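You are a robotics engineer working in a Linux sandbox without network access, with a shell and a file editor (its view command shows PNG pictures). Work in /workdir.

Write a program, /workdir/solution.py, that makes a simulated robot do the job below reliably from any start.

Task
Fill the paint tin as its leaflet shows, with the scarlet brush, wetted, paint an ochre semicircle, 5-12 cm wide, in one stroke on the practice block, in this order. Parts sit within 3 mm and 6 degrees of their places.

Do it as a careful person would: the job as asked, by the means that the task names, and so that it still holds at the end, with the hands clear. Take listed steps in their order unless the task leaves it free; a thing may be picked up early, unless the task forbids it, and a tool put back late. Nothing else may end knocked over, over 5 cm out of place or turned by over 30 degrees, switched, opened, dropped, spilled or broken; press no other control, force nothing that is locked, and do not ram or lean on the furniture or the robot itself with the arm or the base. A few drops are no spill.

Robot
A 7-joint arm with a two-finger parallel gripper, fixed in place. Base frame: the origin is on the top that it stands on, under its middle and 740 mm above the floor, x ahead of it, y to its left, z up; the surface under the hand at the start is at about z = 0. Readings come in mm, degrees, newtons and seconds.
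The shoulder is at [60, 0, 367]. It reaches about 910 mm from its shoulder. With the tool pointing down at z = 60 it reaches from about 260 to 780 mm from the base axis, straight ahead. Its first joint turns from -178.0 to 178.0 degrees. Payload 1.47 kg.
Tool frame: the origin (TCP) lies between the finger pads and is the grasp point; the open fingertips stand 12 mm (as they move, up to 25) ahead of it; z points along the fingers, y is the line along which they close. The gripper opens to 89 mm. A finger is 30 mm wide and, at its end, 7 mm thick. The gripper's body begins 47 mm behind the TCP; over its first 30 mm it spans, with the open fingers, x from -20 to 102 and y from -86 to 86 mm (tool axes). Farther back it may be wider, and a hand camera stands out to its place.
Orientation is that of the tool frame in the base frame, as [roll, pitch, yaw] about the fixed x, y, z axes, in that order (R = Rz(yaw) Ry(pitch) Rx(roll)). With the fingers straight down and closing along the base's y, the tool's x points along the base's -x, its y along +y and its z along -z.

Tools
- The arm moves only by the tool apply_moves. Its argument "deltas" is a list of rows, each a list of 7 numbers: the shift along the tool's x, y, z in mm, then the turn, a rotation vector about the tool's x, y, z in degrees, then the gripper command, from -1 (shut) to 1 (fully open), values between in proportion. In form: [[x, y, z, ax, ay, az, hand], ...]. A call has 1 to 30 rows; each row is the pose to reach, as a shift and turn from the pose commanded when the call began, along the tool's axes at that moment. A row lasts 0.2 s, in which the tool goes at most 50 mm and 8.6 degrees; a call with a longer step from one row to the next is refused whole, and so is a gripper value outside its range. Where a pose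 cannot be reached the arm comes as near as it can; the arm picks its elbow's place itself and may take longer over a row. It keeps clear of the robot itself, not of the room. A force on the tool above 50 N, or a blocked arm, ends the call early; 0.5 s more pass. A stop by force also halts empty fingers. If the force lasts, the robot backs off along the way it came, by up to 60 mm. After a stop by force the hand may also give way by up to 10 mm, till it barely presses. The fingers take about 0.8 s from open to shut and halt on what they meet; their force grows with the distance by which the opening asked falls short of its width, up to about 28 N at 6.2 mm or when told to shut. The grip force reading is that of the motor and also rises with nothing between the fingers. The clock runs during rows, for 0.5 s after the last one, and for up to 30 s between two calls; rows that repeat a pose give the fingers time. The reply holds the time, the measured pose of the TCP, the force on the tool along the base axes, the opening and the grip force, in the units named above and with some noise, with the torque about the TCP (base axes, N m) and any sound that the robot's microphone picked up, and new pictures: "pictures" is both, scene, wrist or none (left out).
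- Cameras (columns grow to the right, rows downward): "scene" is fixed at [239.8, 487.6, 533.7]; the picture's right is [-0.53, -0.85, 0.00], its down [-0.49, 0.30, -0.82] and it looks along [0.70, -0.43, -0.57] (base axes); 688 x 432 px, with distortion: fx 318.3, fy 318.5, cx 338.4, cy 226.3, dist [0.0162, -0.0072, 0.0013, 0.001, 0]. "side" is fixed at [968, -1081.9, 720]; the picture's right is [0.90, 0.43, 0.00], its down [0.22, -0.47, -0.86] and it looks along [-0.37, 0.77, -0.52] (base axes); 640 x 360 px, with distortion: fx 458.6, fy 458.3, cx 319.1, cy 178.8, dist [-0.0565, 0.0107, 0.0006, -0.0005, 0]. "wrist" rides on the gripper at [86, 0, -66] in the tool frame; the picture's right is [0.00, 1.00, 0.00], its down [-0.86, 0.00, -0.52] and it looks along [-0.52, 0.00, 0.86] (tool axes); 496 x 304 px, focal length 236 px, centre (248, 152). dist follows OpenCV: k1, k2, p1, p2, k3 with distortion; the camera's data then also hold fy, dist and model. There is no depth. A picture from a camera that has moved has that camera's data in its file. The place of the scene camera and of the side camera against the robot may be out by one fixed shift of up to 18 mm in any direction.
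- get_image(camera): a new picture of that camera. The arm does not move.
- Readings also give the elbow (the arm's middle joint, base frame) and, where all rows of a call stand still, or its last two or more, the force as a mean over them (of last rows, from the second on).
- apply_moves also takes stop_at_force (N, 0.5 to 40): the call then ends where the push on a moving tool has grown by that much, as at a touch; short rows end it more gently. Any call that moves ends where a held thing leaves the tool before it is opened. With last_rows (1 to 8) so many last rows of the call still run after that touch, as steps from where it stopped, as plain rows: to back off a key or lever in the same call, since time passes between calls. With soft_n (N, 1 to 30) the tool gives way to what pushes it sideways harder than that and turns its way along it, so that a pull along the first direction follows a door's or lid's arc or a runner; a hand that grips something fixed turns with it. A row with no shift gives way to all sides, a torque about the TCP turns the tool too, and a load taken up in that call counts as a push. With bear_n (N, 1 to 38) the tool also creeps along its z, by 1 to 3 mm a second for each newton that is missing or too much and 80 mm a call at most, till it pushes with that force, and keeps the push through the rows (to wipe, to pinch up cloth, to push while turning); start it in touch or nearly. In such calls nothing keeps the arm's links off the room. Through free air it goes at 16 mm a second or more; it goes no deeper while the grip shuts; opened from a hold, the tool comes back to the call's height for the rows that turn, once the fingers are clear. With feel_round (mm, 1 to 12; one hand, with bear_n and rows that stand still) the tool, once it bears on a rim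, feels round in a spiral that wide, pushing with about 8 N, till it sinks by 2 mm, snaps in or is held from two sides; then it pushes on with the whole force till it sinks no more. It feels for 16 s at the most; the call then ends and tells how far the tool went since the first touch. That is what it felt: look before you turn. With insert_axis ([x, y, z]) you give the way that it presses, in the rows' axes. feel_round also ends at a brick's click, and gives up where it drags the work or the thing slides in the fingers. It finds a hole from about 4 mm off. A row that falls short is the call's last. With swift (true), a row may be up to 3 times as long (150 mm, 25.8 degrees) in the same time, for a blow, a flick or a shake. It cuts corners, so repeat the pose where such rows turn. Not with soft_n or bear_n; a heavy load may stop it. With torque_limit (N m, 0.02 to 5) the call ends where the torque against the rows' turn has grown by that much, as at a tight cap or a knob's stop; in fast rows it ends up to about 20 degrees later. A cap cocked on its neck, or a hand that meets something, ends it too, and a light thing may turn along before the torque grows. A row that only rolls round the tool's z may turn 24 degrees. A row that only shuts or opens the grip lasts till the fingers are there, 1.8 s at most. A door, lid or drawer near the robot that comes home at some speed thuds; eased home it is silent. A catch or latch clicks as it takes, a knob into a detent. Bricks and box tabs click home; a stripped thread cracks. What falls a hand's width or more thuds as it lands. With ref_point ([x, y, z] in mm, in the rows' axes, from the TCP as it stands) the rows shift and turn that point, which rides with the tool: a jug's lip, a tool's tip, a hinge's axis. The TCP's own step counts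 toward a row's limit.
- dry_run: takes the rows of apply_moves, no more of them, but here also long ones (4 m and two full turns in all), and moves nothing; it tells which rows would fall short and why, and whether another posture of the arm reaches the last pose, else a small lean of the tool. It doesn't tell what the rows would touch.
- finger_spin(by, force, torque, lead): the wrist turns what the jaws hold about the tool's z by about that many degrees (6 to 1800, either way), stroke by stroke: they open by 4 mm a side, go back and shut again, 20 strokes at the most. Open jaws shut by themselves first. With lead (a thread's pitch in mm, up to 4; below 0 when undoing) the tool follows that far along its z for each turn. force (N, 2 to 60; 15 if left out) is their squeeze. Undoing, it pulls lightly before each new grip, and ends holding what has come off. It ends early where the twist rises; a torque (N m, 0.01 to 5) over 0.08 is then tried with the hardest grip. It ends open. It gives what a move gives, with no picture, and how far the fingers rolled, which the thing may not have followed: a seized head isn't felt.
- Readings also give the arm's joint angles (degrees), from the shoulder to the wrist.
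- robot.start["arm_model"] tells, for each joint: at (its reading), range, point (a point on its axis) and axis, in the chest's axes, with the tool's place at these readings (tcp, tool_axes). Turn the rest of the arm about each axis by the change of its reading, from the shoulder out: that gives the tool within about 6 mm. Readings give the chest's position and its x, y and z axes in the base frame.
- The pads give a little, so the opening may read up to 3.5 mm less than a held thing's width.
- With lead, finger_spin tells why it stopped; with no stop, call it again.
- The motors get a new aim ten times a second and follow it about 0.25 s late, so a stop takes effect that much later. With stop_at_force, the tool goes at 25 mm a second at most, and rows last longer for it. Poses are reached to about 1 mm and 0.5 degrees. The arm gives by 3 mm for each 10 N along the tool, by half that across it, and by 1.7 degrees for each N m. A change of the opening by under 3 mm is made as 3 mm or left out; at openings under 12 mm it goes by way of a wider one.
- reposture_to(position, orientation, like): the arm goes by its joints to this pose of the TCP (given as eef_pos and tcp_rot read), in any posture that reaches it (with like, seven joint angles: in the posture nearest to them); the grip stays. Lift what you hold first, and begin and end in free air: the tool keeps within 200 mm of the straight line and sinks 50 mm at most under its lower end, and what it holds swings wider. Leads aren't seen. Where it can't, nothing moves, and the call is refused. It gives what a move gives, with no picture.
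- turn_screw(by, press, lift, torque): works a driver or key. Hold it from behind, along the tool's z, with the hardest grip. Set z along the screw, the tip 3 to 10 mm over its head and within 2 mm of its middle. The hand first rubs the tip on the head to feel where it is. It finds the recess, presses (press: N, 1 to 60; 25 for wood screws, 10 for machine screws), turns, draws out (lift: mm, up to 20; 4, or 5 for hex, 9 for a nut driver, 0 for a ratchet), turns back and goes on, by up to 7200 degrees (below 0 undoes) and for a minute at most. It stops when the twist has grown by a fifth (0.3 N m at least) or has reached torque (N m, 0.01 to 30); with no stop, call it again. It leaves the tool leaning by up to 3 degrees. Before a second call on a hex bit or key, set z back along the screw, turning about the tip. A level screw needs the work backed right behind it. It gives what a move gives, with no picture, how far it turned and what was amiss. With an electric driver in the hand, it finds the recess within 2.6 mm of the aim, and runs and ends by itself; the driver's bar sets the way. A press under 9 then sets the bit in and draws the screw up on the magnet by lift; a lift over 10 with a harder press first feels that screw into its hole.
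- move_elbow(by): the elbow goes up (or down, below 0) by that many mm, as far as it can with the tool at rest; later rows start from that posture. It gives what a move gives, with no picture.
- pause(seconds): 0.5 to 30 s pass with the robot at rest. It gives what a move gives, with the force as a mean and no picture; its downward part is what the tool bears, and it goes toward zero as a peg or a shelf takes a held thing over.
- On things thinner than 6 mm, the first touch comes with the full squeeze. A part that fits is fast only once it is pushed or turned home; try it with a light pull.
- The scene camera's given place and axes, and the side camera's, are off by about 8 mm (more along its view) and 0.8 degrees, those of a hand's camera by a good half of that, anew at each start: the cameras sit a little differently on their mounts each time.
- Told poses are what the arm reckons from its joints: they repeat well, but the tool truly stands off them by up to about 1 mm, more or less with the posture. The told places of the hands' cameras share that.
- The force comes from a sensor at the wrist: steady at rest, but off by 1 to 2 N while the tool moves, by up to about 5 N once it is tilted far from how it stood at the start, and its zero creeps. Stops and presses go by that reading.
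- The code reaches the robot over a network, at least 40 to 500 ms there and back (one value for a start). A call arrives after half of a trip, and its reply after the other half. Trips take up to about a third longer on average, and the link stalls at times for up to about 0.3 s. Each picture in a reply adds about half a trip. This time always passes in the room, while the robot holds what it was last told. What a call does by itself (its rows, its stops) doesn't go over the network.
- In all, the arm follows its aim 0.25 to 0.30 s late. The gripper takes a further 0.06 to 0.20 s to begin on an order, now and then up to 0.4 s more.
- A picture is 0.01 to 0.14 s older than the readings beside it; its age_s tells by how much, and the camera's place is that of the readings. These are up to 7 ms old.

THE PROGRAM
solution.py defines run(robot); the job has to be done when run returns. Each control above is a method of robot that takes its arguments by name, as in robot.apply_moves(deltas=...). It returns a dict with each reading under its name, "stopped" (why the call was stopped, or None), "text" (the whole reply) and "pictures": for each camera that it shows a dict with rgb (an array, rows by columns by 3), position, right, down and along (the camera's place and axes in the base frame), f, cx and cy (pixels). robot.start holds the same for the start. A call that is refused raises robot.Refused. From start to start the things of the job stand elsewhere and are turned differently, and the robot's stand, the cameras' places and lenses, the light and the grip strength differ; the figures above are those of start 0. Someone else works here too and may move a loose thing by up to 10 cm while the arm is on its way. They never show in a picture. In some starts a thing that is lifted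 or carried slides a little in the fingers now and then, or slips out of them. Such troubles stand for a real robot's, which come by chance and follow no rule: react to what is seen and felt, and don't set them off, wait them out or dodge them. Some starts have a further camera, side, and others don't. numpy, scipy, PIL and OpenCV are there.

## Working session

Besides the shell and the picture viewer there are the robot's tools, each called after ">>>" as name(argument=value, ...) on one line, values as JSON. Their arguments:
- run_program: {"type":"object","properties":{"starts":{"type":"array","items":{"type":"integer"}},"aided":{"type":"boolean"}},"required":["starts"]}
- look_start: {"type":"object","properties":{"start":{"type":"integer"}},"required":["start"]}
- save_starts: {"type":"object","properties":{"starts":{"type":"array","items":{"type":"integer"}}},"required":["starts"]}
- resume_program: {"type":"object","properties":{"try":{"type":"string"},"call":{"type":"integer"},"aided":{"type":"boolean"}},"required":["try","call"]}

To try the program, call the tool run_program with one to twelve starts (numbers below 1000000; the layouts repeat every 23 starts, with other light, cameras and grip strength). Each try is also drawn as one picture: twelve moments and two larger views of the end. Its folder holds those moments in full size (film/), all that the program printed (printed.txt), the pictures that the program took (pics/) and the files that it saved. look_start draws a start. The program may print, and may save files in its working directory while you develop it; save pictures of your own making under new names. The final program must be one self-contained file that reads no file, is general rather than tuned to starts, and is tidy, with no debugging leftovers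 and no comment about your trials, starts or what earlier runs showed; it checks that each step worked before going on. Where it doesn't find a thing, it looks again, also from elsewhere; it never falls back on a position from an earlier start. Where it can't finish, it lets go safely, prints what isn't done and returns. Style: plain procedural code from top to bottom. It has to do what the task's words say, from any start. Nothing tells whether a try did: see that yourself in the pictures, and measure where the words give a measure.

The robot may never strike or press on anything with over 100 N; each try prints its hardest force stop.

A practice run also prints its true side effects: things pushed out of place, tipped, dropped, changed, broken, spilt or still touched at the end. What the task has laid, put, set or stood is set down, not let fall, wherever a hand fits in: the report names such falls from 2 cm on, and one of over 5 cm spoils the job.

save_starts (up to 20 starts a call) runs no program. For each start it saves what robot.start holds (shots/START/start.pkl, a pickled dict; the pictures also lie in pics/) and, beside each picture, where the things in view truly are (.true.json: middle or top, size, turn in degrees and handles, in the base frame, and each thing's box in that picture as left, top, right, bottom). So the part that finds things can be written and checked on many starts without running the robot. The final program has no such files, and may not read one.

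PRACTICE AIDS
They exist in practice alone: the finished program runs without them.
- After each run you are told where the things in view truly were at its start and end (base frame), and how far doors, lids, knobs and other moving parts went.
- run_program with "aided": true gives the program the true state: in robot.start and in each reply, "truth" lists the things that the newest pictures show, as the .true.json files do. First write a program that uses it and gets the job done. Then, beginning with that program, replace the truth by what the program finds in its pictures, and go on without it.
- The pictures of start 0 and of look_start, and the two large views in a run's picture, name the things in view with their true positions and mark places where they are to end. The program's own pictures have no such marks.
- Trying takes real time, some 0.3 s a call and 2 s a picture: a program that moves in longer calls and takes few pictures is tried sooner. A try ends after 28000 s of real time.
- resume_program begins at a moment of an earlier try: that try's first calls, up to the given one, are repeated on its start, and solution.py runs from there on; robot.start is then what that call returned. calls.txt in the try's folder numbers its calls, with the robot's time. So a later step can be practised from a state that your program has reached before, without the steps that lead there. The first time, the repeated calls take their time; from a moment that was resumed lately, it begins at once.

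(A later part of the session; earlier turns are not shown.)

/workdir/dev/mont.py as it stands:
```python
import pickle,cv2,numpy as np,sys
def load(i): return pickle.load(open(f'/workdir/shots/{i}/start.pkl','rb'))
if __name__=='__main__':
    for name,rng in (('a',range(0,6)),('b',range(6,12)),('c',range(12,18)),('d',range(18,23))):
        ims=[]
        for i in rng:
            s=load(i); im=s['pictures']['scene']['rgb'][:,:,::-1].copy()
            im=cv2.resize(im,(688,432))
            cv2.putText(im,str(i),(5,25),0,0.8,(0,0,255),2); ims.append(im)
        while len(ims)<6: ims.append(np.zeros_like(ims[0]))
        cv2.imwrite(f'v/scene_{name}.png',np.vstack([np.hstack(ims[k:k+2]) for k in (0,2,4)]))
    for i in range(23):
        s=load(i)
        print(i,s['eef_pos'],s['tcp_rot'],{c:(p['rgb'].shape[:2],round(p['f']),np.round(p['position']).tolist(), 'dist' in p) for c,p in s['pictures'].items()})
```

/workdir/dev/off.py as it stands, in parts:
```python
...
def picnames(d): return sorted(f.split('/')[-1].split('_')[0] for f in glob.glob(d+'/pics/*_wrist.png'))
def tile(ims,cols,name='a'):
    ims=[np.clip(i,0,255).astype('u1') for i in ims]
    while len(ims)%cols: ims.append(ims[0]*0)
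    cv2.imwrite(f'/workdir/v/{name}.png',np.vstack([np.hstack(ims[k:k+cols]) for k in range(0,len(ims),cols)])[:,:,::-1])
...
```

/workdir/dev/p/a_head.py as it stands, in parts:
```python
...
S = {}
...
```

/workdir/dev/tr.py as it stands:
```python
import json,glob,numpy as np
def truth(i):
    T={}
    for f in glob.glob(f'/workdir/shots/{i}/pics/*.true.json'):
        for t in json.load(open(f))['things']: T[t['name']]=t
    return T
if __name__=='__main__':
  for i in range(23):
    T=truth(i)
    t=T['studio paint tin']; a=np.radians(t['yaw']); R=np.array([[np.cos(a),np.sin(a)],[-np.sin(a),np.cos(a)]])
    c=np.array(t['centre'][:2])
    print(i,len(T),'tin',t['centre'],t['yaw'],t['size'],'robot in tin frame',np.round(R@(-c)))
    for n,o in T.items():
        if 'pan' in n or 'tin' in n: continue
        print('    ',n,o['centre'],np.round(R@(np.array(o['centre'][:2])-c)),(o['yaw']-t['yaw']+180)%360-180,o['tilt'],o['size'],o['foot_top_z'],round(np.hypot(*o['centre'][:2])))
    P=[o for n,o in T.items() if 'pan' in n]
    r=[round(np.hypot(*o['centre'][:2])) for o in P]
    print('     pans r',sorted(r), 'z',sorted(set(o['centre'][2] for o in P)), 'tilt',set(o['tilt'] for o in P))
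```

```bash
cd /workdir; cat dev/p/d_survey.py dev/p/y_main.py; cat dev/off.py; cat dev/z_debug.py
```

```text
# ---------------------------------------------------------------- the bench

def bench_grid(z, pitch):
    return level_grid(S["tin"], BENCH_LOW, BENCH_HIGH, z, pitch)


def clear_sight(view, points):
    """Where a picture shows the points, steeply enough from above."""
    line = points - view["pose"][0]
    steep = np.linalg.norm(line[..., :2], axis=-1) < -1.15 * line[..., 2]
    return seen_at(view, points)[1] & steep & ~stand_hides(view["pose"][0], points, 2)


def survey(height, slant=None):
    """Pictures from above that together show the bench within the arm's reach."""
    cells = bench_grid(10, 10)
    wanted = np.linalg.norm(cells - S["shoulder"] * [1, 1, 0], axis=2) < 900
    wanted &= ~stand_hides(cells + 900 * UP, cells, 15)
    views = []
    for _ in range(16):
        density = cv2.GaussianBlur(wanted.astype(np.float32), (0, 0), 6, borderType=cv2.BORDER_CONSTANT) * wanted
        if density.max() < 0.05:
            break
        target = cells.reshape(-1, 3)[density.argmax()]
        wanted &= np.linalg.norm(cells - target, axis=2) > 40
        try:
            views.append(look_at(target, height, slant))
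        except Trouble:
            continue
        wanted &= cv2.erode(clear_sight(views[-1], cells).astype(np.uint8), np.ones((5, 5), np.uint8)) == 0
    return views


def draw_block(x, y):
    """The block's border, leaving out the middle that gets painted."""
    return painted(x, [(within(x, y, (0, 0), BLOCK + 14), MAT_GREY), (within(x, y, (0, 0), BLOCK), 235),
                       (within(x, y, (0, 0), BLOCK - 11), np.nan)])


def draw_cup(x, y):
    off = np.abs(np.hypot(x, y) - CUP_RADIUS + 1.7)
    return painted(x, [(off < 7, (90, 98, 95)), (off < 1.7, (165, 178, 170))])


def draw_tube(x, y):
    return painted(x, [(within(x, y, (0, 0), (58, 5)) | within(x, y, (0, 0), (28, 11)), (90, 98, 95)),
                       (within(x, y, (0, 0), (50.5, 4)), (200, 195, 190)),
                       (within(np.abs(x), y, (BAND + 1, 0), (1.9, 4.5)), (55, 52, 52))])


def draw_brush(x, y):
    """The brush about its middle, with the tip towards -x."""
    body = np.abs(y) < np.interp(x, [-100, -90, -83, -54, -25, 0, 100], [0.3, 3.3, 2.5, 3.6, 5.1, 5, 2.2], 0, 0)
    return painted(x, [(within(x, y, (0, 0), (107, 7)), (95, 100, 97)), (body, (85, 65, 58)),
                       (body & (x > -83), (185, 183, 178)), (body & (x > -54), (160, 38, 48))])


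# For each thing: its drawing, the drawing's radius and height, after what turn it looks the same, the
# least score that counts as found, and the half size of the box that holds it.
THINGS = {"block": (draw_block, 128, PAPER_TOP, 180, 0.7, (*BLOCK, PAPER_TOP / 2)),
          "cup": (draw_cup, 40, CUP_TOP, 1, 0.35, (CUP_RADIUS, CUP_RADIUS, CUP_TOP / 2)),
          "tube": (draw_tube, 60, TUBE_LEVEL, 180, 0.45, (51, 5, 14.5)),
          "brush": (draw_brush, 108, BRUSH_LEVEL, 360, 0.55, (101, 5.5, 16.5))}


def set_thing(name, pose):
    S[name] = pose
    half = THINGS[name][5]
    add_box(name, (pose[0] * [1, 1, 0] + UP * half[2], pose[1]), half, 0.5 if name == "block" else 3)


def note_rests(name):
    places, half = RESTS[name]
    for x in places:
        add_box(f"rest {x}", (to_base(S[name], [x, 0, half[2]]), S[name][1]), half, 0.5)


def refine_thing(name, views, pose, z=None, stages=((8, 1.0, 1.0), (1.5, 0.5, 0.4))):
    draw, radius, level, period = THINGS[name][:4]
    for reach, pitch, step in stages:
        yaws = step * np.arange(-2, 3) if period > 1 else [0]
        score, pose = best_matches(views, draw, radius, z or level, pose, reach, pitch, yaws)[0]
    return score, pose


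def locate_thing(name, views, frame, reach):
    """A thing's pose within reach of a frame's origin, or None."""
    draw, radius, level, period, needed = THINGS[name][:5]
    found = best_matches(views, draw, radius, level, frame, reach, 2.5, np.arange(0, period, 4), 2,
                         lambda points: taken(points, name))
    found = [refine_thing(name, views, pose, stages=[(5, 1.0, 1.0)]) for _, pose in found]
    score, pose = max(found, key=lambda match: match[0])
    return pose if score > needed else None


def find_again(name, distance):
    """Look for a thing where it was, and failing that all over the bench: the picture from close by."""
    for _ in range(2):
        view = look_at(S[name][0] + UP * THINGS[name][2], distance)
        pose = locate_thing(name, [view], S[name], 20)
        if pose is not None:
            set_thing(name, pose)
            return view
        pose = locate_thing(name, survey(300), (S["tin"][0] * [1, 1, 0], S["tin"][1]), 450)
        if pose is not None:
            set_thing(name, pose)
    raise Trouble(f"the {name} was not found")


def on_tin(points, margin=0.0):
    x, y, _ = np.moveaxis(to_local(S["tin"], points), -1, 0)
    return within(x, y, (0, 63), (82 + margin, 126 + margin))


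def on_block(points):
    return np.all(np.abs(to_local(S["block"], points)[..., :2]) < BLOCK, axis=-1)


def on_white(points):
    return on_tin(points) | on_block(points)


def white_balance(views):
    """How the camera shows white, from the chart in the lid, as factors near 1."""
    paper = to_base(S["tin"], grid_points(SWATCHES[WHITE, 0] + np.arange(-4, 5, 2),
                                          SWATCHES[WHITE, 1] + np.arange(-10, 11, 2), (CHART_TOP,)))
    whites = [np.median(rgb, axis=0) for view in views for rgb, visible in [seen_at(view, paper)] if visible.all()]
    white = min(whites, key=max, default=np.ones(3))
    return (white / white.mean()).astype(np.float32)


def warmth(rgb):
    rgb = rgb / S["white"]
    return (rgb[..., 0] - rgb[..., 2]) / (rgb.sum(axis=-1) + 30)


def find_mat(views):
    """Measure the mat that the tin lies on, and the leaflet that leans behind it."""
    points = bench_grid(MAT_TOP, 1.5)
    rgb, known = from_above(views, points)
    grey = np.median(warmth(rgb[known & on_tin(points, 25) & ~on_tin(points, 8)]))
    plain = known & (warmth(rgb) < grey + 0.05) & (rgb[..., 0] < 215) | on_tin(points)
    plain = cv2.morphologyEx(plain.astype(np.uint8), cv2.MORPH_CLOSE, np.ones((3, 3), np.uint8))
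    plain = cv2.morphologyEx(plain, cv2.MORPH_OPEN, np.ones((31, 31), np.uint8))
    labels = cv2.connectedComponents(plain)[1]
    spots = to_local(S["tin"], points[labels == np.median(labels[on_tin(points)])])[:, :2]
    centre, _, yaw = cv2.minAreaRect(spots.astype(np.float32))
    yaw = wrap(yaw, 90)
    spots = (spots - centre) @ about_z(yaw)[:2, :2]
    S["mat"] = to_base(S["tin"], [*centre, 0]) * [1, 1, 0], S["tin"][1] @ about_z(yaw)
    S["mat half"] = half = np.abs(spots).max(axis=0) + 0.7
    box_between("mat", S["mat"], [*-half, 0], [*half, MAT_TOP], 0.5)

    points = level_grid(S["mat"], (-half[0], half[1] + 12), (half[0], half[1] + 100), 0, 1.5)
    rgb, known = from_above(views, points)
    wood = np.median(warmth(rgb[:6][known[:6]]))
    paper = (known & (warmth(rgb) < 0.55 * wood)).astype(np.uint8)
    paper = cv2.morphologyEx(cv2.medianBlur(paper, 3), cv2.MORPH_OPEN, np.ones((3, 41), np.uint8))
    rows = np.nonzero(paper.sum(axis=1) > 120)[0]
    if len(rows):
        foot = to_local(S["mat"], points[rows[0]])
        run = foot[paper[rows[0]:rows[0] + 12].any(axis=0), 0]
        leaflet_box(S["mat"], min(run.min(), run.max() - 430) - 8, max(run.max(), run.min() + 430) + 8, foot[0, 1] - 1)


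def leaflet_box(frame, left, right, foot):
    box_between("leaflet", (to_base(frame, [0, foot, 0]), frame[1] @ about_x(-LEAFLET_LEAN)),
                [left, 0, 0], [right, 120, 330], 2)


def room_obstacles():
    """Keep off the leaflet, the wall and its shelf behind the lid, and above the things not yet located."""
    leaflet_box(S["tin"], -280, 280, 255)
    box_between("wall", S["tin"], [-2000, 490, 0], [2000, 600, 2000], 10)
    box_between("shelf", S["tin"], [-2000, 165, 670], [2000, 600, 900], 5)
    keep_above(CUP_TOP + 5)


def keep_above(height):
    box_between("clutter", S["tin"], [-700, -400, 0], [700, 400, height])


def on_mat(point, margin=0.0):
    return bool(np.all(np.abs(to_local(S["mat"], point)[:2]) < S["mat half"] + margin))


def taken(points, but=None):
    """Where the tin and the other things that are known stand."""
    covered = on_tin(points, 4)
    for name, extra in (("block", 3), ("cup", 8), ("tube", 7), ("brush", 9), ("leaflet", 7)):
        if name in S["boxes"] and name != but:
            centre, axes, half, _ = S["boxes"][name]
            covered |= np.all(np.abs(to_local((centre, axes), points)) < half + [3, extra, 60], axis=-1)
    return covered


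def peaks_of(strength, points, least):
    strength = cv2.GaussianBlur(strength, (0, 0), 4.5)
    peaks = (strength == cv2.dilate(strength, np.ones((25, 25), np.uint8))) & (strength > least)
    return list(points[peaks][np.argsort(-strength[peaks])])


def standing_out(rgb):
    """How much each spot differs from its surroundings both along and across, which straight edges do not."""
    changes = []
    for line in (np.ones((1, 41), np.uint8), np.ones((41, 1), np.uint8)):
        ground = [cv2.morphologyEx(cv2.morphologyEx(rgb, first, line), second, line)
                  for first, second in itertools.permutations((cv2.MORPH_OPEN, cv2.MORPH_CLOSE))]
        change = contrasts(rgb - (ground[0] + ground[1]) / 2)
        change[..., 0] *= np.where(change[..., 0] > 0, 1.0, 0.7)
        changes.append(np.linalg.norm(change, axis=2))
    return np.minimum(*changes)


def loose_spots(views):
    """Places where something new of a pan's size stands out from the bench, the clearest first."""
    points = bench_grid(14, 1.5)
    free = ~taken(points)
    total, weights = np.zeros(free.shape), np.full(free.shape, 1e-6)
    for view in views:
        clear = clear_sight(view, points) & free
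        if clear.any():
            weight = clear * np.exp(-(np.linalg.norm((points - view["pose"][0])[..., :2], axis=2) / 130) ** 2)
            total += weight * np.minimum(standing_out(filled(seen_at(view, points)[0], clear)), 70)
            weights += weight
    for pan in S["pans"]:
        total[np.linalg.norm((points - pan["pose"][0])[..., :2], axis=2) < 18] = 0
    return peaks_of(total / weights, points, 14)


def new_spots(before, view):
    """Places where something has come to lie since an earlier picture from the same posture."""
    points = bench_grid(18, 1.5)
    clear = clear_sight(view, points) & clear_sight(before, points)
    for i in S["seated"]:
        clear &= ~within(*np.moveaxis(to_local(S["tin"], points)[..., :2], -1, 0), WELLS[i], PAN + 7)
    now, then = seen_at(view, points)[0], seen_at(before, points)[0]
    change = np.linalg.norm(contrasts(now - np.clip(now, cv2.erode(then, None), cv2.dilate(then, None))), axis=2)
    standing = np.reshape(loose_spots([view]), (-1, 3))
    return [spot for spot in peaks_of(np.minimum(change, 70) * clear, points, 20)
            if taken(spot, "leaflet") or np.any(np.linalg.norm(standing - spot, axis=1) < 18)]


# ---------------------------------------------------------------- the job

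def begin(robot):
    S.clear()
    S.update({"robot": robot, "now": robot.start, "grip": 1.0, "load": None, "held": None, "way out": None,
              "boxes": {}, "packed": {}, "hands": {}, "mount": np.zeros(6), "edges": pan_edges(),
              "seated": set(), "pans": [], "failed grips": [], "figures": {}, "numbers": itertools.count(),
              "chance": np.random.default_rng(0)})
    learn_arm(robot.start)
    stand_obstacles()


def get_bearings():
    """Find the tin, settle the camera's mounting on it, and go over the bench round it."""
    set_tin(find_tin())
    room_obstacles()
    set_tin(calibrate(S["tin"]))
    room_obstacles()
    S["survey"] = views = survey(300)
    S["white"] = white_balance(views)
    find_mat(views)
    for name in THINGS:
        frame = S["tin"][0] * [1, 1, 0], S["tin"][1]
        pose = locate_thing(name, views, frame, 450) or locate_thing(name, survey(240), frame, 450)
        if pose is None:
            raise Trouble(f"the {name} was not found")
        set_thing(name, pose)
    for name in RESTS:
        note_rests(name)
    S["tube level"], S["brush home"] = TUBE_LEVEL, S["brush"]
    keep_above(CLUTTER_TOP)
    examine_spots(loose_spots(views), lambda: len(S["pans"]) == len(NAMES))
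    return True


def stand_clear():
    withdraw()
    for height in (150, 80, 40):
        p, R = tool_pose()
        q = follow_poses(joints(), [(p + UP * height * t, R) for t in (0.3, 0.6, 1)], opening(), ("clutter",))
        if q is not None:
            move_by(UP * height)
            return


def run(robot):
    begin(robot)
    steps = [("finding the things", get_bearings, 2)]
    steps += [(f"the {name} pan", fill_well, 16, i) for i, name in enumerate(NAMES)]
    steps += [("the tube", stow_tube, 8), ("the semicircle", paint, 6), ("putting the brush back", put_brush_away, 4)]
    for done, (_, *step) in enumerate(steps):
        if not keep_trying(*step):
            print("Not done: " + ", ".join(name for name, *_ in steps[done:]))
            break
    else:
        print("The tin is filled and the semicircle is painted.")
    try:
        if S["held"] is not None:
            recover()
        stand_clear()
    except Trouble as trouble:
        print(f"The hand could not be moved clear: {trouble}")
import sys,glob,pickle,time
sys.path.insert(0,'/workdir/dev')
for f in sorted(glob.glob('/workdir/dev/p/[a-y]_*.py')): exec(compile(open(f).read(),f,'exec'))
from mont import load
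from tr import truth
np.set_printoptions(suppress=True,precision=2,linewidth=170)
def offline(i):
    s=load(i); S.clear(); S.update(now=s, grip=1.0, load=None, boxes={}, packed={}, hands={}, mount=np.zeros(6), seated=set(), pans=[], chance=np.random.default_rng(0), edges=pan_edges())
    learn_arm(s); stand_obstacles(); return s

import json
def data(i):
    f=sorted(glob.glob(f'/workdir/runs/*_start{i}/data.pkl'))[-1]; D=pickle.load(open(f,'rb')); offline(i); S['mount']=D['mount']; set_tin(D['tin'])
    for v in D['survey']+D['cup']+[v for n,vs in D['close'] for v in vs]: v['rgb']=v['rgb'].astype('f4')
    S['white']=white_balance(D['survey'])
    return D
def picview(d,n,gap=88.8):
    p=json.load(open(f'{d}/pics/{n}_wrist.json')); p['rgb']=cv2.imread(f'{d}/pics/{n}_wrist.png')[:,:,::-1]
    v=make_view(p); R=v['told'][1]@CAMERA_AXES.T
    return hand_view(p,(v['told'][0]-R@CAMERA_AT,R),gap)
def picnames(d): return sorted(f.split('/')[-1].split('_')[0] for f in glob.glob(d+'/pics/*_wrist.png'))
def tile(ims,cols,name='a'):
    ims=[np.clip(i,0,255).astype('u1') for i in ims]
    while len(ims)%cols: ims.append(ims[0]*0)
    cv2.imwrite(f'/workdir/v/{name}.png',np.vstack([np.hstack(ims[k:k+cols]) for k in range(0,len(ims),cols)])[:,:,::-1])
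def dbg(d):
    D=pickle.load(open(glob.glob(f'/workdir/runs/{d}*/dbg.pkl')[-1],'rb')); S.clear(); S.update(D['S']); S['packed']={}; S['numbers']=itertools.count(100)
    for v in D['views']: v['rgb']=v['rgb'].astype('f4')
    return D['views']


# ======== debugging hooks (development only)
import time, pickle, traceback
np.set_printoptions(suppress=True, precision=1, linewidth=170)
LOG = []; TR = {}; VIEWS = []; CNT = {'calls': 0}
def log(*a): LOG.append(f"[{CNT['calls']} t{S['now']['time']:.0f}] " + ' '.join(str(x) for x in a))
def tl(p): return to_local(S['tin'], p).round(1)
def nearest_truth(p):
    c = [(np.linalg.norm(np.array(t['centre'])[:2] - p[:2]), n) for n, t in TR.items()]
    if not c: return ''
    d, n = min(c); t = TR[n]
    return f"| {n[:14]} d{np.array(t['centre']) - p} tilt {t['tilt']} yaw {t['yaw']}"
def hook(name, after):
    f = globals()[name]
    def g(*a, **k):
        try: r = f(*a, **k)
        except Trouble as e:
            log(name, 'TROUBLE', e); raise
        if after: after(r, *a, **k)
        return r
    globals()[name] = g
def _cmd(r, name, **k):
    CNT['calls'] += 1
    for t in r.get('truth') or []: TR[t['name']] = t
    if r['stopped'] and not k.get('stop_at_force'): log('STOPPED', name, r['stopped'])
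    if r.get('sound'): log('SOUND', r['sound'])
hook('command', _cmd)
def _look(v):
    VIEWS.append({**{k: x for k, x in v.items() if k != 'slopes'}, 'rgb': v['rgb'].astype('u1'), 'truth': dict(TR), 'call': CNT['calls'], 'tin': S.get('tin'), 'seated': set(S['seated'])}); v['n'] = len(VIEWS) - 1
hook('look', _look)
hook('examine', lambda r, p: log('examine', tl(p), f'v{len(VIEWS)-1}', None if r is None else (r['colour'], round(tilt_of(r['pose'])), round(heading(r['pose'][1][:, 0]))), '' if r is None else nearest_truth(r['pose'][0])))
hook('is_upright', lambda r, p: log('upright', r, f'v{len(VIEWS)-1}'))
hook('check_pan', lambda r, pan, v: log('check_pan', pan['colour'], f"v{v['n']}", round(heading(pan['pose'][1][:, 0]), 1), nearest_truth(pan['pose'][0])))
hook('turning_plan', lambda r, pan: log('turning', pan['colour'], round(tilt_of(pan['pose'])), r and (np.round(r['grip'], 1).tolist(), r['laying tilt'], r['gap'], round(r['cost'], 1), r['hover'].round())))
def _mv(r, p, R=None, step=30, **k):
    if k.get('stop_at_force'): log('  down err(tool)', tool_pose()[1].T @ (tool_pose()[0] - p), 'rot', rotation_vector(R.T @ tool_pose()[1]) if R is not None else '', 'stopped' if r else '')
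hook('move_to', _mv)
hook('take', lambda r, reach, w: log('took', opening(), S['now']['grasp_force']))
def brush_truth():
    r = S['robot'].get_image(camera='wrist')
    return [(t['centre'], t['tilt'], t['yaw']) for t in r.get('truth') or [] if 'scarlet' in t['name']]
def in_hand(tag):
    if not TR: return
    (c, tilt, yaw), = brush_truth() or [(None, 0, 0)]
    if c is None: return log('inhand', tag, 'unseen')
    tool = tool_pose(); s = np.radians(90 - tilt); d = about_z(yaw) @ [np.cos(s), 0, np.sin(s)]
    b = brush_balls(S['hold']); want = unit(b[-1, :3] - b[0, :3]); d = min((tool[1].T @ (d * [k, k, 1]) for k in (1, -1)), key=lambda v: -abs(v @ want)); d = d * np.sign(d @ want)
    c = to_local(tool, c)
    log('inhand', tag, 'mid', c, 'model', b[8, :3], 'angle', round(np.degrees(np.arctan(d[2] / d[0])), 1), 'model', round(np.degrees(np.arctan(want[2] / want[0])), 1), 'tip err', c - 100 * d - b[0, :3], opening())
for _n in ('take_brush', 'steepen_brush', 'take_up_paint', 'make_stroke'): hook(_n, lambda r, *a, _n=_n: in_hand(_n))
hook('take_brush', lambda r, l: log('brush grip', np.round(S['hold'], 1).tolist(), joints().round()))
hook('go_to_stage', lambda r, n: log('stage', n, r['yaw'], r['slope'], round(r['cost']), r['hover'].round(), np.round(S['hold'], 1).tolist()))
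hook('run_rows', lambda r, poses, **k: k.get('stop_at_force', 0) >= 15 and log('rows', r, S['now']['wrist_force'], tool_pose()[0] - poses[-1][0]))
def _shows(r):
    log('painted', r, f'v{len(VIEWS)-1}'); v = {**VIEWS[-1], 'rgb': VIEWS[-1]['rgb']}
    cv2.imwrite('blk.png', seen_at(v, level_grid(S['block'], -BLOCK, BLOCK, PAPER_TOP, 0.5))[0][:, :, ::-1].astype('u1'))
hook('semicircle_shows', _shows)
hook('find_again', lambda r, n, d: log('found', n, tl(S[n][0]), round(heading(S[n][1][:, 0]), 1), f"v{r['n']}", nearest_truth(S[n][0])))
hook('refine_thing', lambda r, n, vs, p, z=None, **k: z and log('refine', n, round(r[0], 2), to_local(p, r[1][0])))
hook('touch_down', lambda r, *a: log('touch', round(r, 2), S['now']['wrist_force'], opening()))
hook('check_tin', lambda r, v: log('tin', r, S['tin'][0], round(heading(S['tin'][1][:, 0]), 2), f"v{v['n']}"))
hook('sits_in_well', lambda r, i, v: log('sits', i, r, nearest_truth(well_pose(i)[0])))
hook('measure_tube', lambda r, v, g, l: log('tube', f"v{v['n']}", r and (tl(r[0][0]), round(heading(r[0][1][:, 0]), 1), round(r[1], 1)), r and nearest_truth(r[0][0])))
hook('set_aside', lambda r, *a: log('aside', tl(r)))
hook('search_for_pans', lambda r, *a: log('searched'))
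hook('travel', lambda r, q: np.abs(joints() - q).max() > 12 and log('posture off', q, joints()))
hook('get_bearings', lambda r: log('bearings', S['mount'], [tl(S[n][0])[:2] for n in THINGS]))
_print = print
def print(*a): log('PRINT', *a); _print(f"[{CNT['calls']}]", *a)
_run = run
def run(robot):
    t0 = time.time()
    try: _run(robot)
    except Exception: _print(traceback.format_exc()[-900:])
    open('log.txt', 'w').write('\n'.join(LOG) + '\n')
    pickle.dump({'views': VIEWS, 'S': {k: v for k, v in S.items() if k not in ('robot', 'now', 'survey', 'numbers', 'packed')}}, open('dbg.pkl', 'wb'))
    _print('real', round(time.time() - t0), 'cpu', round(time.process_time()), 'calls', CNT['calls'], 'looks', len(VIEWS))
```

```bash
cd /workdir; ls runs/045_start63 runs/045_start63/pics | tail -40; cat runs/045_start63/printed.txt; cat runs/045_start66/printed.txt; cat runs/045_start64/printed.txt; grep -n -i -E "stop|force" runs/045_start64/calls.txt | head -20; head -5 runs/045_start64/calls.txt
```

```text
478_wrist.json
478_wrist.png
481_wrist.json
481_wrist.png
488_wrist.json
488_wrist.png
493_wrist.json
493_wrist.png
497_wrist.json
497_wrist.png
504_wrist.json
504_wrist.png
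509_wrist.json
509_wrist.png
514_wrist.json
514_wrist.png
521_wrist.json
521_wrist.png
526_wrist.json
526_wrist.png
530_wrist.json
530_wrist.png
537_wrist.json
537_wrist.png
543_wrist.json
543_wrist.png
547_wrist.json
547_wrist.png
550_wrist.json
550_wrist.png
560_wrist.json
560_wrist.png
570_wrist.json
570_wrist.png
581_wrist.json
581_wrist.png
591_wrist.json
591_wrist.png
601_wrist.json
601_wrist.png
Trying again: the fingers did not shut on the thing
Trying again: the fingers did not shut on the thing
Trying again: the fingers did not shut on the thing
Trying again: the fingers did not shut on the thing
Trying again: the fingers did not shut on the thing
Trying again: the fingers did not shut on the thing
Trying again: the fingers did not shut on the thing
Not done: the tube, the semicircle, putting the brush back
Trying again: the arm stopped on its way (the held thing left the tool; the commanded pose is now the measured one)
Trying again: the arm stopped on its way (the held thing left the tool; the commanded pose is now the measured one)
Trying again: the fingers did not shut on the thing
Trying again: the fingers did not shut on the thing
Trying again: the fingers did not shut on the thing
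Trying again: the fingers did not shut on the thing
Trying again: the fingers did not shut on the thing
Not done: the tube, the semicircle, putting the brush back
Trying again: the pan did not show as it was
Trying again: the thing slipped out of the fingers
Trying again: the fingers did not shut on the thing
The tin is filled and the semicircle is painted.
1 4.4 s reposture_to
2 6.8 s reposture_to
3 7.9 s apply_moves
4 11.0 s reposture_to
5 13.0 s reposture_to
```

```bash
cd /workdir; cat dev/p/f_find.py dev/p/e_pan.py
```

```text
# ---------------------------------------------------------------- finding pans

def colour_number(rgb):
    """Which of the leaflet's colours a paint has."""
    red, green, blue = rgb = rgb / S["white"]
    chroma, hue = np.ptp(rgb), heading([red - (green + blue) / 2, 0.866 * (green - blue)])
    if chroma < np.interp(rgb.min(), [100, 150], [16, 45]):
        return WHITE if rgb.max() > 155 else BLACK
    if chroma < 75 and rgb.max() < 190 and -10 < hue < 40:
        return UMBER
    return int(np.abs(wrap(HUES - hue)).argmin())


def colour_of(views, pose):
    rgb = paint_colour(views, pose)
    return None if rgb is None else colour_number(rgb)


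def levels_near(place, reach):
    """The heights of the surfaces within reach of a place."""
    levels = set()
    for point in place + grid_points((-reach, 0, reach), (-reach, 0, reach), (0,)) @ S["mat"][1].T:
        if on_tin(point):
            levels |= {CHART_TOP} if to_local(S["tin"], point)[1] > 62 else {WELL_FLOOR, TRAY_TOP}
        elif on_block(point):
            levels.add(PAPER_TOP)
        else:
            levels.add(MAT_TOP if on_mat(point) else 0.0)
    return sorted(levels)


def well_pose(i):
    return to_base(S["tin"], [*WELLS[i], WELL_FLOOR + PAN[2]]), S["tin"][1]


def known_pans(place, distance):
    """The poses of the loose and the seated pans within a distance of a place, the nearest first."""
    poses = [pan["pose"] for pan in S["pans"]] + [well_pose(i) for i in S["seated"]]
    poses.sort(key=lambda pose: np.linalg.norm((pose[0] - place)[:2]))
    return [pose for pose in poses if np.linalg.norm((pose[0] - place)[:2]) < distance]


def known_colours():
    return [pan["colour"] for pan in S["pans"]] + list(S["seated"])


def note_pan(pose, colour):
    pan = {"pose": pose, "colour": colour, "box": f"pan {next(S['numbers'])}", "unmoved": False}
    S["pans"].append(pan)
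    add_box(pan["box"], pose, PAN, 1.0)
    return pan


def forget_pan(pan):
    S["pans"] = [other for other in S["pans"] if other is not pan]
    drop_box(pan["box"])


def is_upright(pose):
    """Tell the white pan from one that lies upside down, by how high the lettering on its side is."""
    across = pose[1][:, 0] * np.sign(pose[1][:, 0] @ (pose[0] - S["shoulder"]))
    view = look_at(pose[0], 150, 1.5 * across - UP)
    side = np.sign((view["pose"][0] - pose[0]) @ pose[1][:, 0]) * PAN[0]
    run, heights = np.arange(-12, 12.1, 0.25), np.arange(-4, 4.1, 0.25)
    shade = seen_at(view, to_base(pose, grid_points((side,), run, heights)))[0].min(axis=1).reshape(len(run), -1)
    roughness = np.abs(shade - gaussian_filter1d(shade, 6, axis=0))[16:-16].mean(axis=0) / (shade.mean(axis=0) + 1)
    return heights[roughness.argmax()] > 0


def fit_any_way(views, place, reach, levels, others=()):
    """The best of the flat and the leaning fits, as (score, pose); a pan is taken to be right side up."""
    score, pose = max((any_pan(views, place, reach, levels, others) for _ in range(2)), key=lambda fit: fit[0])
    if tilt_of(pose) > 135:
        pose = pose[0], pose[1] @ about_y(180)
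    flat = flat_pan(views, pose[0], 3.2, levels, others)
    return flat if tilt_of(pose) < 9 or flat[0] > 0.95 * score else (score, pose)


def unclear_pan(views, place, levels):
    """The pose of a pan that lies on another one, or on white with only a faint outline to show; else None."""
    levels, others = levels + [level + 2 * PAN[2] for level in levels], known_pans(place, 60)
    fits = flat_pan(views, place, 19, levels, others), fit_any_way(views, place, 19, levels, others)
    for score, pose in sorted(fits, key=lambda fit: -fit[0]):
        outline, colour = pan_scores(views, pose[0][None], pose[1][None], 0.6)[0, 0], colour_of(views, pose)
        if (score > 68 or outline > 18 and on_white(pose[0])) and (colour == WHITE or colour not in known_colours()):
            return pose
    return None


def examine(place):
    """Look closely at a place and note the new pan that lies there, if there is one."""
    levels, outward = levels_near(place, 26), heading(place - S["shoulder"])
    place = np.array([place[0], place[1], max(levels) + PAN[2]])
    slants = [about_z(outward + aside) @ [0.6, 0, -1] for aside in (0, 120, 240)]
    views = [look_at(place, 165, slants[0])]
    score, pose = flat_pan(views, place, 11, levels)
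    if score < 100 or len(levels) > 1 or known_pans(pose[0], 10):
        least = 20 if on_white(place) else 34
        if score < least and any_pan(views, place, 11, levels)[0] < least:
            return None
        views += [look_at(place, 165, slant) for slant in slants[1:]]
        score, pose = fit_any_way(views, place, 11, levels)
    if score < 38 + 10 * (tilt_of(pose) > 45 and on_tin(pose[0])) or known_pans(pose[0], 10):
        pose = unclear_pan(views, place, levels)
        if pose is None:
            return None
    colour = colour_of(views, pose)
    if colour == WHITE and tilt_of(pose) < 1 and not is_upright(pose):
        pose, colour = (pose[0], pose[1] @ about_y(180)), None
    return note_pan(pose, colour)


def examine_spots(spots, enough, apart=20):
    """Examine in turn the likely places that lie apart from the known pans, until enough() holds."""
    for spot in spots:
        if enough():
            break
        if not known_pans(spot, apart):
            try:
                examine(spot)
            except Trouble as trouble:
                print(f"A place could not be examined: {trouble}")
    return enough()


def look_round(place):
    """Examine a place, and whatever else stands out near it."""
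    examine(place)
    spots = loose_spots([look_at(place * [1, 1, 0], 220)])
    examine_spots([spot for spot in spots if np.linalg.norm((spot - place)[:2]) < 90][:3], lambda: False)


def pan_for(i):
    """The loose pan of a colour, or else one whose colour is in doubt, or None."""
    wanted = [pan for pan in S["pans"] if pan["colour"] == i]
    doubtful = [pan for pan in S["pans"] if pan["colour"] is None or known_colours().count(pan["colour"]) > 1]
    return (wanted[::-1] + sorted(doubtful, key=lambda pan: -tilt_of(pan["pose"])) + [None])[0]


def search_for_pans(enough):
    """Go over the bench again, from where the hand is outwards, until enough() holds."""
    here = tool_pose()[0]
    for before in sorted(S["survey"], key=lambda view: np.linalg.norm(on_level(view, view["centre"], 0) - here)):
        travel(before["posture"])
        if examine_spots(new_spots(before, look())[:5], enough):
            return
    if examine_spots(loose_spots(survey(240, S["tin"][1] @ [0, 0.35, -1]))[:30], enough):
        return
    if not examine_spots([pose[0] for pose in known_pans(here, 1000)], enough, 0):
        raise Trouble("a pan was not found")


def check_pan(pan, view):
    """Measure a pan again from just above it; where it does not show, look at the place more closely."""
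    centre, R = pan["pose"]
    foot = centre - UP * (np.abs(R[2]) @ PAN)
    if tilt_of(pan["pose"]) < 1 and unit(view["pose"][0] - centre)[2] > 0.5:
        score, pose = flat_pan([view], centre, 4.8, [foot[2]])
        pose = pose[0], pose[1] @ about_z(180 * (pose[1][:, 0] @ R[:, 0] < 0))
        same = colour_of([view], pose) in (pan["colour"], WHITE, None)
    else:
        score, seen = search_pan([view], foot[None], R[None], np.array([1, 1, 0.3, 2, 2, 2]), [(1, 80, 0.6)] * 4)
        pose, same = pan["pose"], np.linalg.norm(seen[0] - centre) < 4
    if score >= 34 and same:
        pan["pose"] = pose
        add_box(pan["box"], pose, PAN, 1.0)
    elif not pan["unmoved"]:
        forget_pan(pan)
        again = examine(centre)
        if again is not None:
            again["unmoved"] = np.linalg.norm(again["pose"][0] - centre) < 3 and again["colour"] == pan["colour"]
        raise Trouble("the pan did not show as it was")


# ---------------------------------------------------------------- seeing pans

def pan_edges():
    """Short pieces of the edges that show on a pan: (middle, step, normal, other normal, kind, weight).

    A pan's frame has x across, y along and z out of the paint. A piece borders the face with the first
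    normal, which lies to the left of its step. The kinds are 0 for the box's own edges, 1 for the
    lettering on the long sides, and 2 for the paint and the stripe of its colour.
    """
    x, y, z = np.eye(3)
    patches = [(z * PAN[2], z, x * PAINT[0], y * PAINT[1], 2, -1.0)]
    for side in (1, -1):
        patches += [(side * z * PAN[2], side * z, x * PAN[0], y * PAN[1], 0, 1.0),
                    (side * y * PAN[1], side * y, x * PAN[0], z * PAN[2], 0, 1.0),
                    (side * x * PAN[0], side * x, y * PAN[1], z * PAN[2], 0, 1.0),
                    (side * x * PAN[0] + z * LETTERING, side * x, y * 9, z * 1.2, 1, -0.35),
                    (side * x * PAN[0] + z * STRIPE, side * x, y * 12.5, z * 1.2, 2, -0.7)]
    pieces = []
    for centre, normal, first, second, kind, weight in patches:
        for across, along in ((first, second), (second, first)):
            count = int(round(np.linalg.norm(along) / 2.8))
            for side, k in itertools.product((1, -1), range(count)):
                outward = unit(across) * side
                if kind or np.abs(normal).argmax() > np.abs(outward).argmax():
                    pieces.append((centre + side * across + along * ((2 * k + 1) / count - 1),
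                                   np.cross(normal, outward) * 2 * np.linalg.norm(along) / count,
                                   normal, outward * (kind == 0), kind, weight))
    return [np.array(column, np.float32) for column in zip(*pieces)]


def slopes(view, blur):
    """How the picture's whiteness changes from pixel to pixel; nothing changes where it is hidden."""
    if blur not in view.setdefault("slopes", {}):
        rgb = view["rgb"] / S["white"]
        white = np.sqrt(np.maximum(1.3 * rgb.min(axis=2) - 0.3 * rgb.max(axis=2), 0) + 15)
        white = cv2.GaussianBlur(white, (0, 0), blur)
        rise = np.dstack(np.gradient(white)[::-1]) * (1 - view["hidden"][..., None]) * (0.9 + 0.9 * blur)
        view["slopes"][blur] = rise.astype(np.float32)
    return view["slopes"][blur]


def pan_scores(views, centres, turns, blur):
    """For many poses, how well the outline, the lettering and the coloured parts show in the pictures."""
    middle, step, normal, other, kind, weight = S["edges"]
    scores = np.zeros((len(centres), 3), np.float32)
    lit = [np.clip(0.45 + 0.55 * turns[:, 2].astype(np.float32) @ n.T, 0.35, 1) for n in (normal, other)]
    pale_ground = on_white(centres)[:, None] * np.float32(0.5)
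    lit = np.where(kind == 0, lit[0] - pale_ground, weight), lit[1] - pale_ground
    for view in views:
        axes = (view["pose"][1].T @ turns).astype(np.float32)
        x, y, z = np.moveaxis(axes @ middle.T + to_local(view["pose"], centres).astype(np.float32)[..., None], 1, 0)
        dx, dy, dz = np.moveaxis(axes @ step.T, 1, 0)
        u, v = x / z, y / z
        du, dv = dx - u * dz, dy - v * dz
        length = np.hypot(du, dv) + 1e-6
        near, far = (np.clip(-4 * (nx * u + ny * v + nz) - 0.2, 0, 1)
                     for n in (normal, other) for nx, ny, nz in [np.moveaxis(axes @ n.T, 1, 0)])
        rise = sample(slopes(view, blur), np.stack([u, v], axis=-1) * view["focal"] + view["centre"])
        seen = np.tanh((rise[..., 0] * dv - rise[..., 1] * du) / length / EDGE_CONTRAST)
        expected = near * lit[0] - far * lit[1]
        crease = near * far * np.maximum(0.6 - np.abs(expected), 0)
        evidence = (expected * seen + crease * np.abs(seen) - 0.25 * (np.abs(expected) + crease)) * length
        scores += evidence @ (kind[:, None] == np.arange(3)).astype(np.float32)
    return scores / len(views)


def resting_centres(places, turns):
    """Pan centres for places (x, y, height of the lowest corner)."""
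    return places + UP * (np.abs(turns[:, 2]) @ PAN)[:, None]


def search_pan(views, places, turns, play, rounds, others=()):
    """Improve many guesses by chance steps, keeping fewer each round: the best (score, pose).

    play is the size of the first steps in x, y and height, and in turn about the base's x, y and z.
    A guess does not count where one of the other pans is.
    """
    scale = float(np.mean([view["focal"][0] / np.linalg.norm(view["pose"][0] - places[0]) for view in views]))
    families = len(places)
    for kept, children, share in rounds:
        blur = round(max(0.6, 1.3 * scale * share), 1)
        centres = resting_centres(places, turns)
        parts = np.concatenate([pan_scores(views, centres[k:k + 2000], turns[k:k + 2000], blur)
                                for k in range(0, len(places), 2000)])
        scores = parts[:, 0] + parts[:, 1] + np.maximum(parts[:, 2], 0)
        for other in others:
            scores[np.all(np.abs(to_local(other, centres)) < PAN + [3, 3, 1.5], axis=1)] = -100
        scores = scores.reshape(families, -1)
        best = np.argsort(-scores.max(axis=1))[:kept]
        best = best * scores.shape[1] + scores[best].argmax(axis=1)
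        result = float(scores.max()), (centres[best[0]], turns[best[0]])
        steps = S["chance"].normal(size=(len(best), children, 6)) * play * share
        steps[:, 0] = 0
        places = (places[best, None] + steps[..., :3]).reshape(-1, 3)
        turns = Rotation.from_rotvec(steps[..., 3:].reshape(-1, 3), degrees=True).as_matrix() @ np.repeat(
            turns[best], children, axis=0)
        families = len(best)
    return result


def flat_pan(views, place, reach, levels, others=()):
    """The best fit of a pan that lies flat with its paint up."""
    spread = np.arange(-reach, reach + 0.1, 1.6)
    guesses = grid_points(spread, spread, levels, np.arange(0, 180, 10))
    turns = Rotation.from_euler("z", guesses[:, 3:], degrees=True).as_matrix()
    return search_pan(views, guesses[:, :3] + place * [1, 1, 0], turns, np.array([1, 1, 0, 0, 0, 5]),
                      [(30, 20, 1), (10, 30, 0.5), (4, 40, 0.25), (2, 40, 0.12), (1, 1, 0.1)], others)


def any_pan(views, place, reach, levels, others=()):
    """The best fit of a pan that lies or leans in any way."""
    chance, count = S["chance"], 14000
    roll = chance.choice([0, 90, 180], count, p=[0.6, 0.25, 0.15])
    pitch = 90 * (chance.random(count) < 0.04)
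    lean = chance.uniform(12, 48, count) * (chance.random(count) < np.where(roll == 0, 0.9, 0.4))
    towards, yaw = chance.uniform(0, 360, (2, count))
    turns = (Rotation.from_euler("ZXZ", np.c_[towards, lean, yaw], degrees=True)
             * Rotation.from_euler("XY", np.c_[pitch, roll], degrees=True)).as_matrix()
    places = np.c_[place[:2] + chance.normal(size=(count, 2)) * reach / 2, chance.choice(levels, count)]
    return search_pan(views, places, turns, np.array([1.1, 1.1, 0.8, 6, 6, 5]),
                      [(250, 14, 1), (120, 16, 0.9), (50, 24, 0.7), (20, 40, 0.5), (10, 60, 0.35), (5, 80, 0.25),
                       (2, 120, 0.15), (1, 150, 0.1), (1, 1, 0.1)], others)


def tilt_of(pose):
    return float(np.degrees(np.arccos(np.clip(pose[1][2, 2], -1, 1))))


def paint_colour(views, pose):
    """The paint's colour in the pictures that show it, or None."""
    spots = to_base(pose, grid_points(np.linspace(-5, 5, 4), np.linspace(-10, 10, 6), (PAN[2],)))
    colours = [np.median(rgb, axis=0) for view in views for rgb, visible in [seen_at(view, spots)]
               if visible.all() and unit(view["pose"][0] - pose[0]) @ pose[1][:, 2] > 0.35]
    return min(colours, key=min, default=None)
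```

```bash
cd /workdir; cat > dev/t50.py <<'E'
exec(open('dev/off.py').read())
S.update(mount=np.zeros(6),load=None)
ims=[]
for d,ns in (('runs/045_start63',['543','547','550','560','570','601']),('runs/045_start66',picnames('runs/045_start66')[-12:])):
    for n in ns:
        im=cv2.imread(f'{d}/pics/{n}_wrist.png')[:,:,::-1].copy(); cv2.putText(im,d[-2:]+' '+n,(5,20),0,0.7,(255,255,0),2); ims.append(im)
tile(ims[:6],3,'a'); tile(ims[6:],3,'b')
E
python3 dev/t50.py; tail -70 runs/045_start66/calls.txt | tr '\n' ';'
```

```text
474 859.9 s apply_moves;475 860.8 s apply_moves;476 862.1 s apply_moves;477 863.8 s reposture_to;478 865.6 s reposture_to;479 866.5 s apply_moves;480 867.6 s apply_moves;481 869.7 s apply_moves;482 871.1 s apply_moves;483 872.6 s apply_moves;484 874.5 s reposture_to;485 875.6 s pause;486 877.2 s apply_moves;487 878.7 s apply_moves;488 880.3 s reposture_to;489 881.1 s apply_moves;490 882.3 s apply_moves;491 883.3 s reposture_to;492 884.1 s apply_moves;493 885.3 s apply_moves;494 886.2 s reposture_to;495 887.1 s apply_moves;496 888.4 s apply_moves;497 891.1 s apply_moves;498 892.8 s apply_moves;499 894.2 s apply_moves;500 895.4 s pause;501 896.8 s apply_moves;502 898.3 s apply_moves;503 899.8 s apply_moves;504 900.8 s reposture_to;505 901.8 s apply_moves;506 902.9 s apply_moves;507 906.1 s apply_moves;508 907.6 s apply_moves;509 909.1 s apply_moves;510 910.2 s pause;511 911.7 s apply_moves;512 913.1 s apply_moves;513 914.6 s apply_moves;514 915.5 s reposture_to;515 916.4 s apply_moves;516 917.5 s apply_moves;517 921.3 s apply_moves;518 922.8 s apply_moves;519 924.2 s apply_moves;520 925.4 s pause;521 927.1 s apply_moves;522 928.3 s apply_moves;523 929.8 s apply_moves;524 930.7 s reposture_to;525 931.6 s apply_moves;526 932.7 s apply_moves;527 936.6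 s apply_moves;528 938.1 s apply_moves;529 939.5 s apply_moves;530 940.6 s pause;531 942.3 s apply_moves;532 943.8 s apply_moves;533 945.0 s apply_moves;534 945.9 s reposture_to;535 946.8 s apply_moves;536 947.9 s apply_moves;537 951.8 s apply_moves;538 953.7 s apply_moves;539 955.1 s apply_moves;540 956.3 s pause;541 957.9 s apply_moves;542 959.4 s apply_moves;543 961.3 s apply_moves;
```

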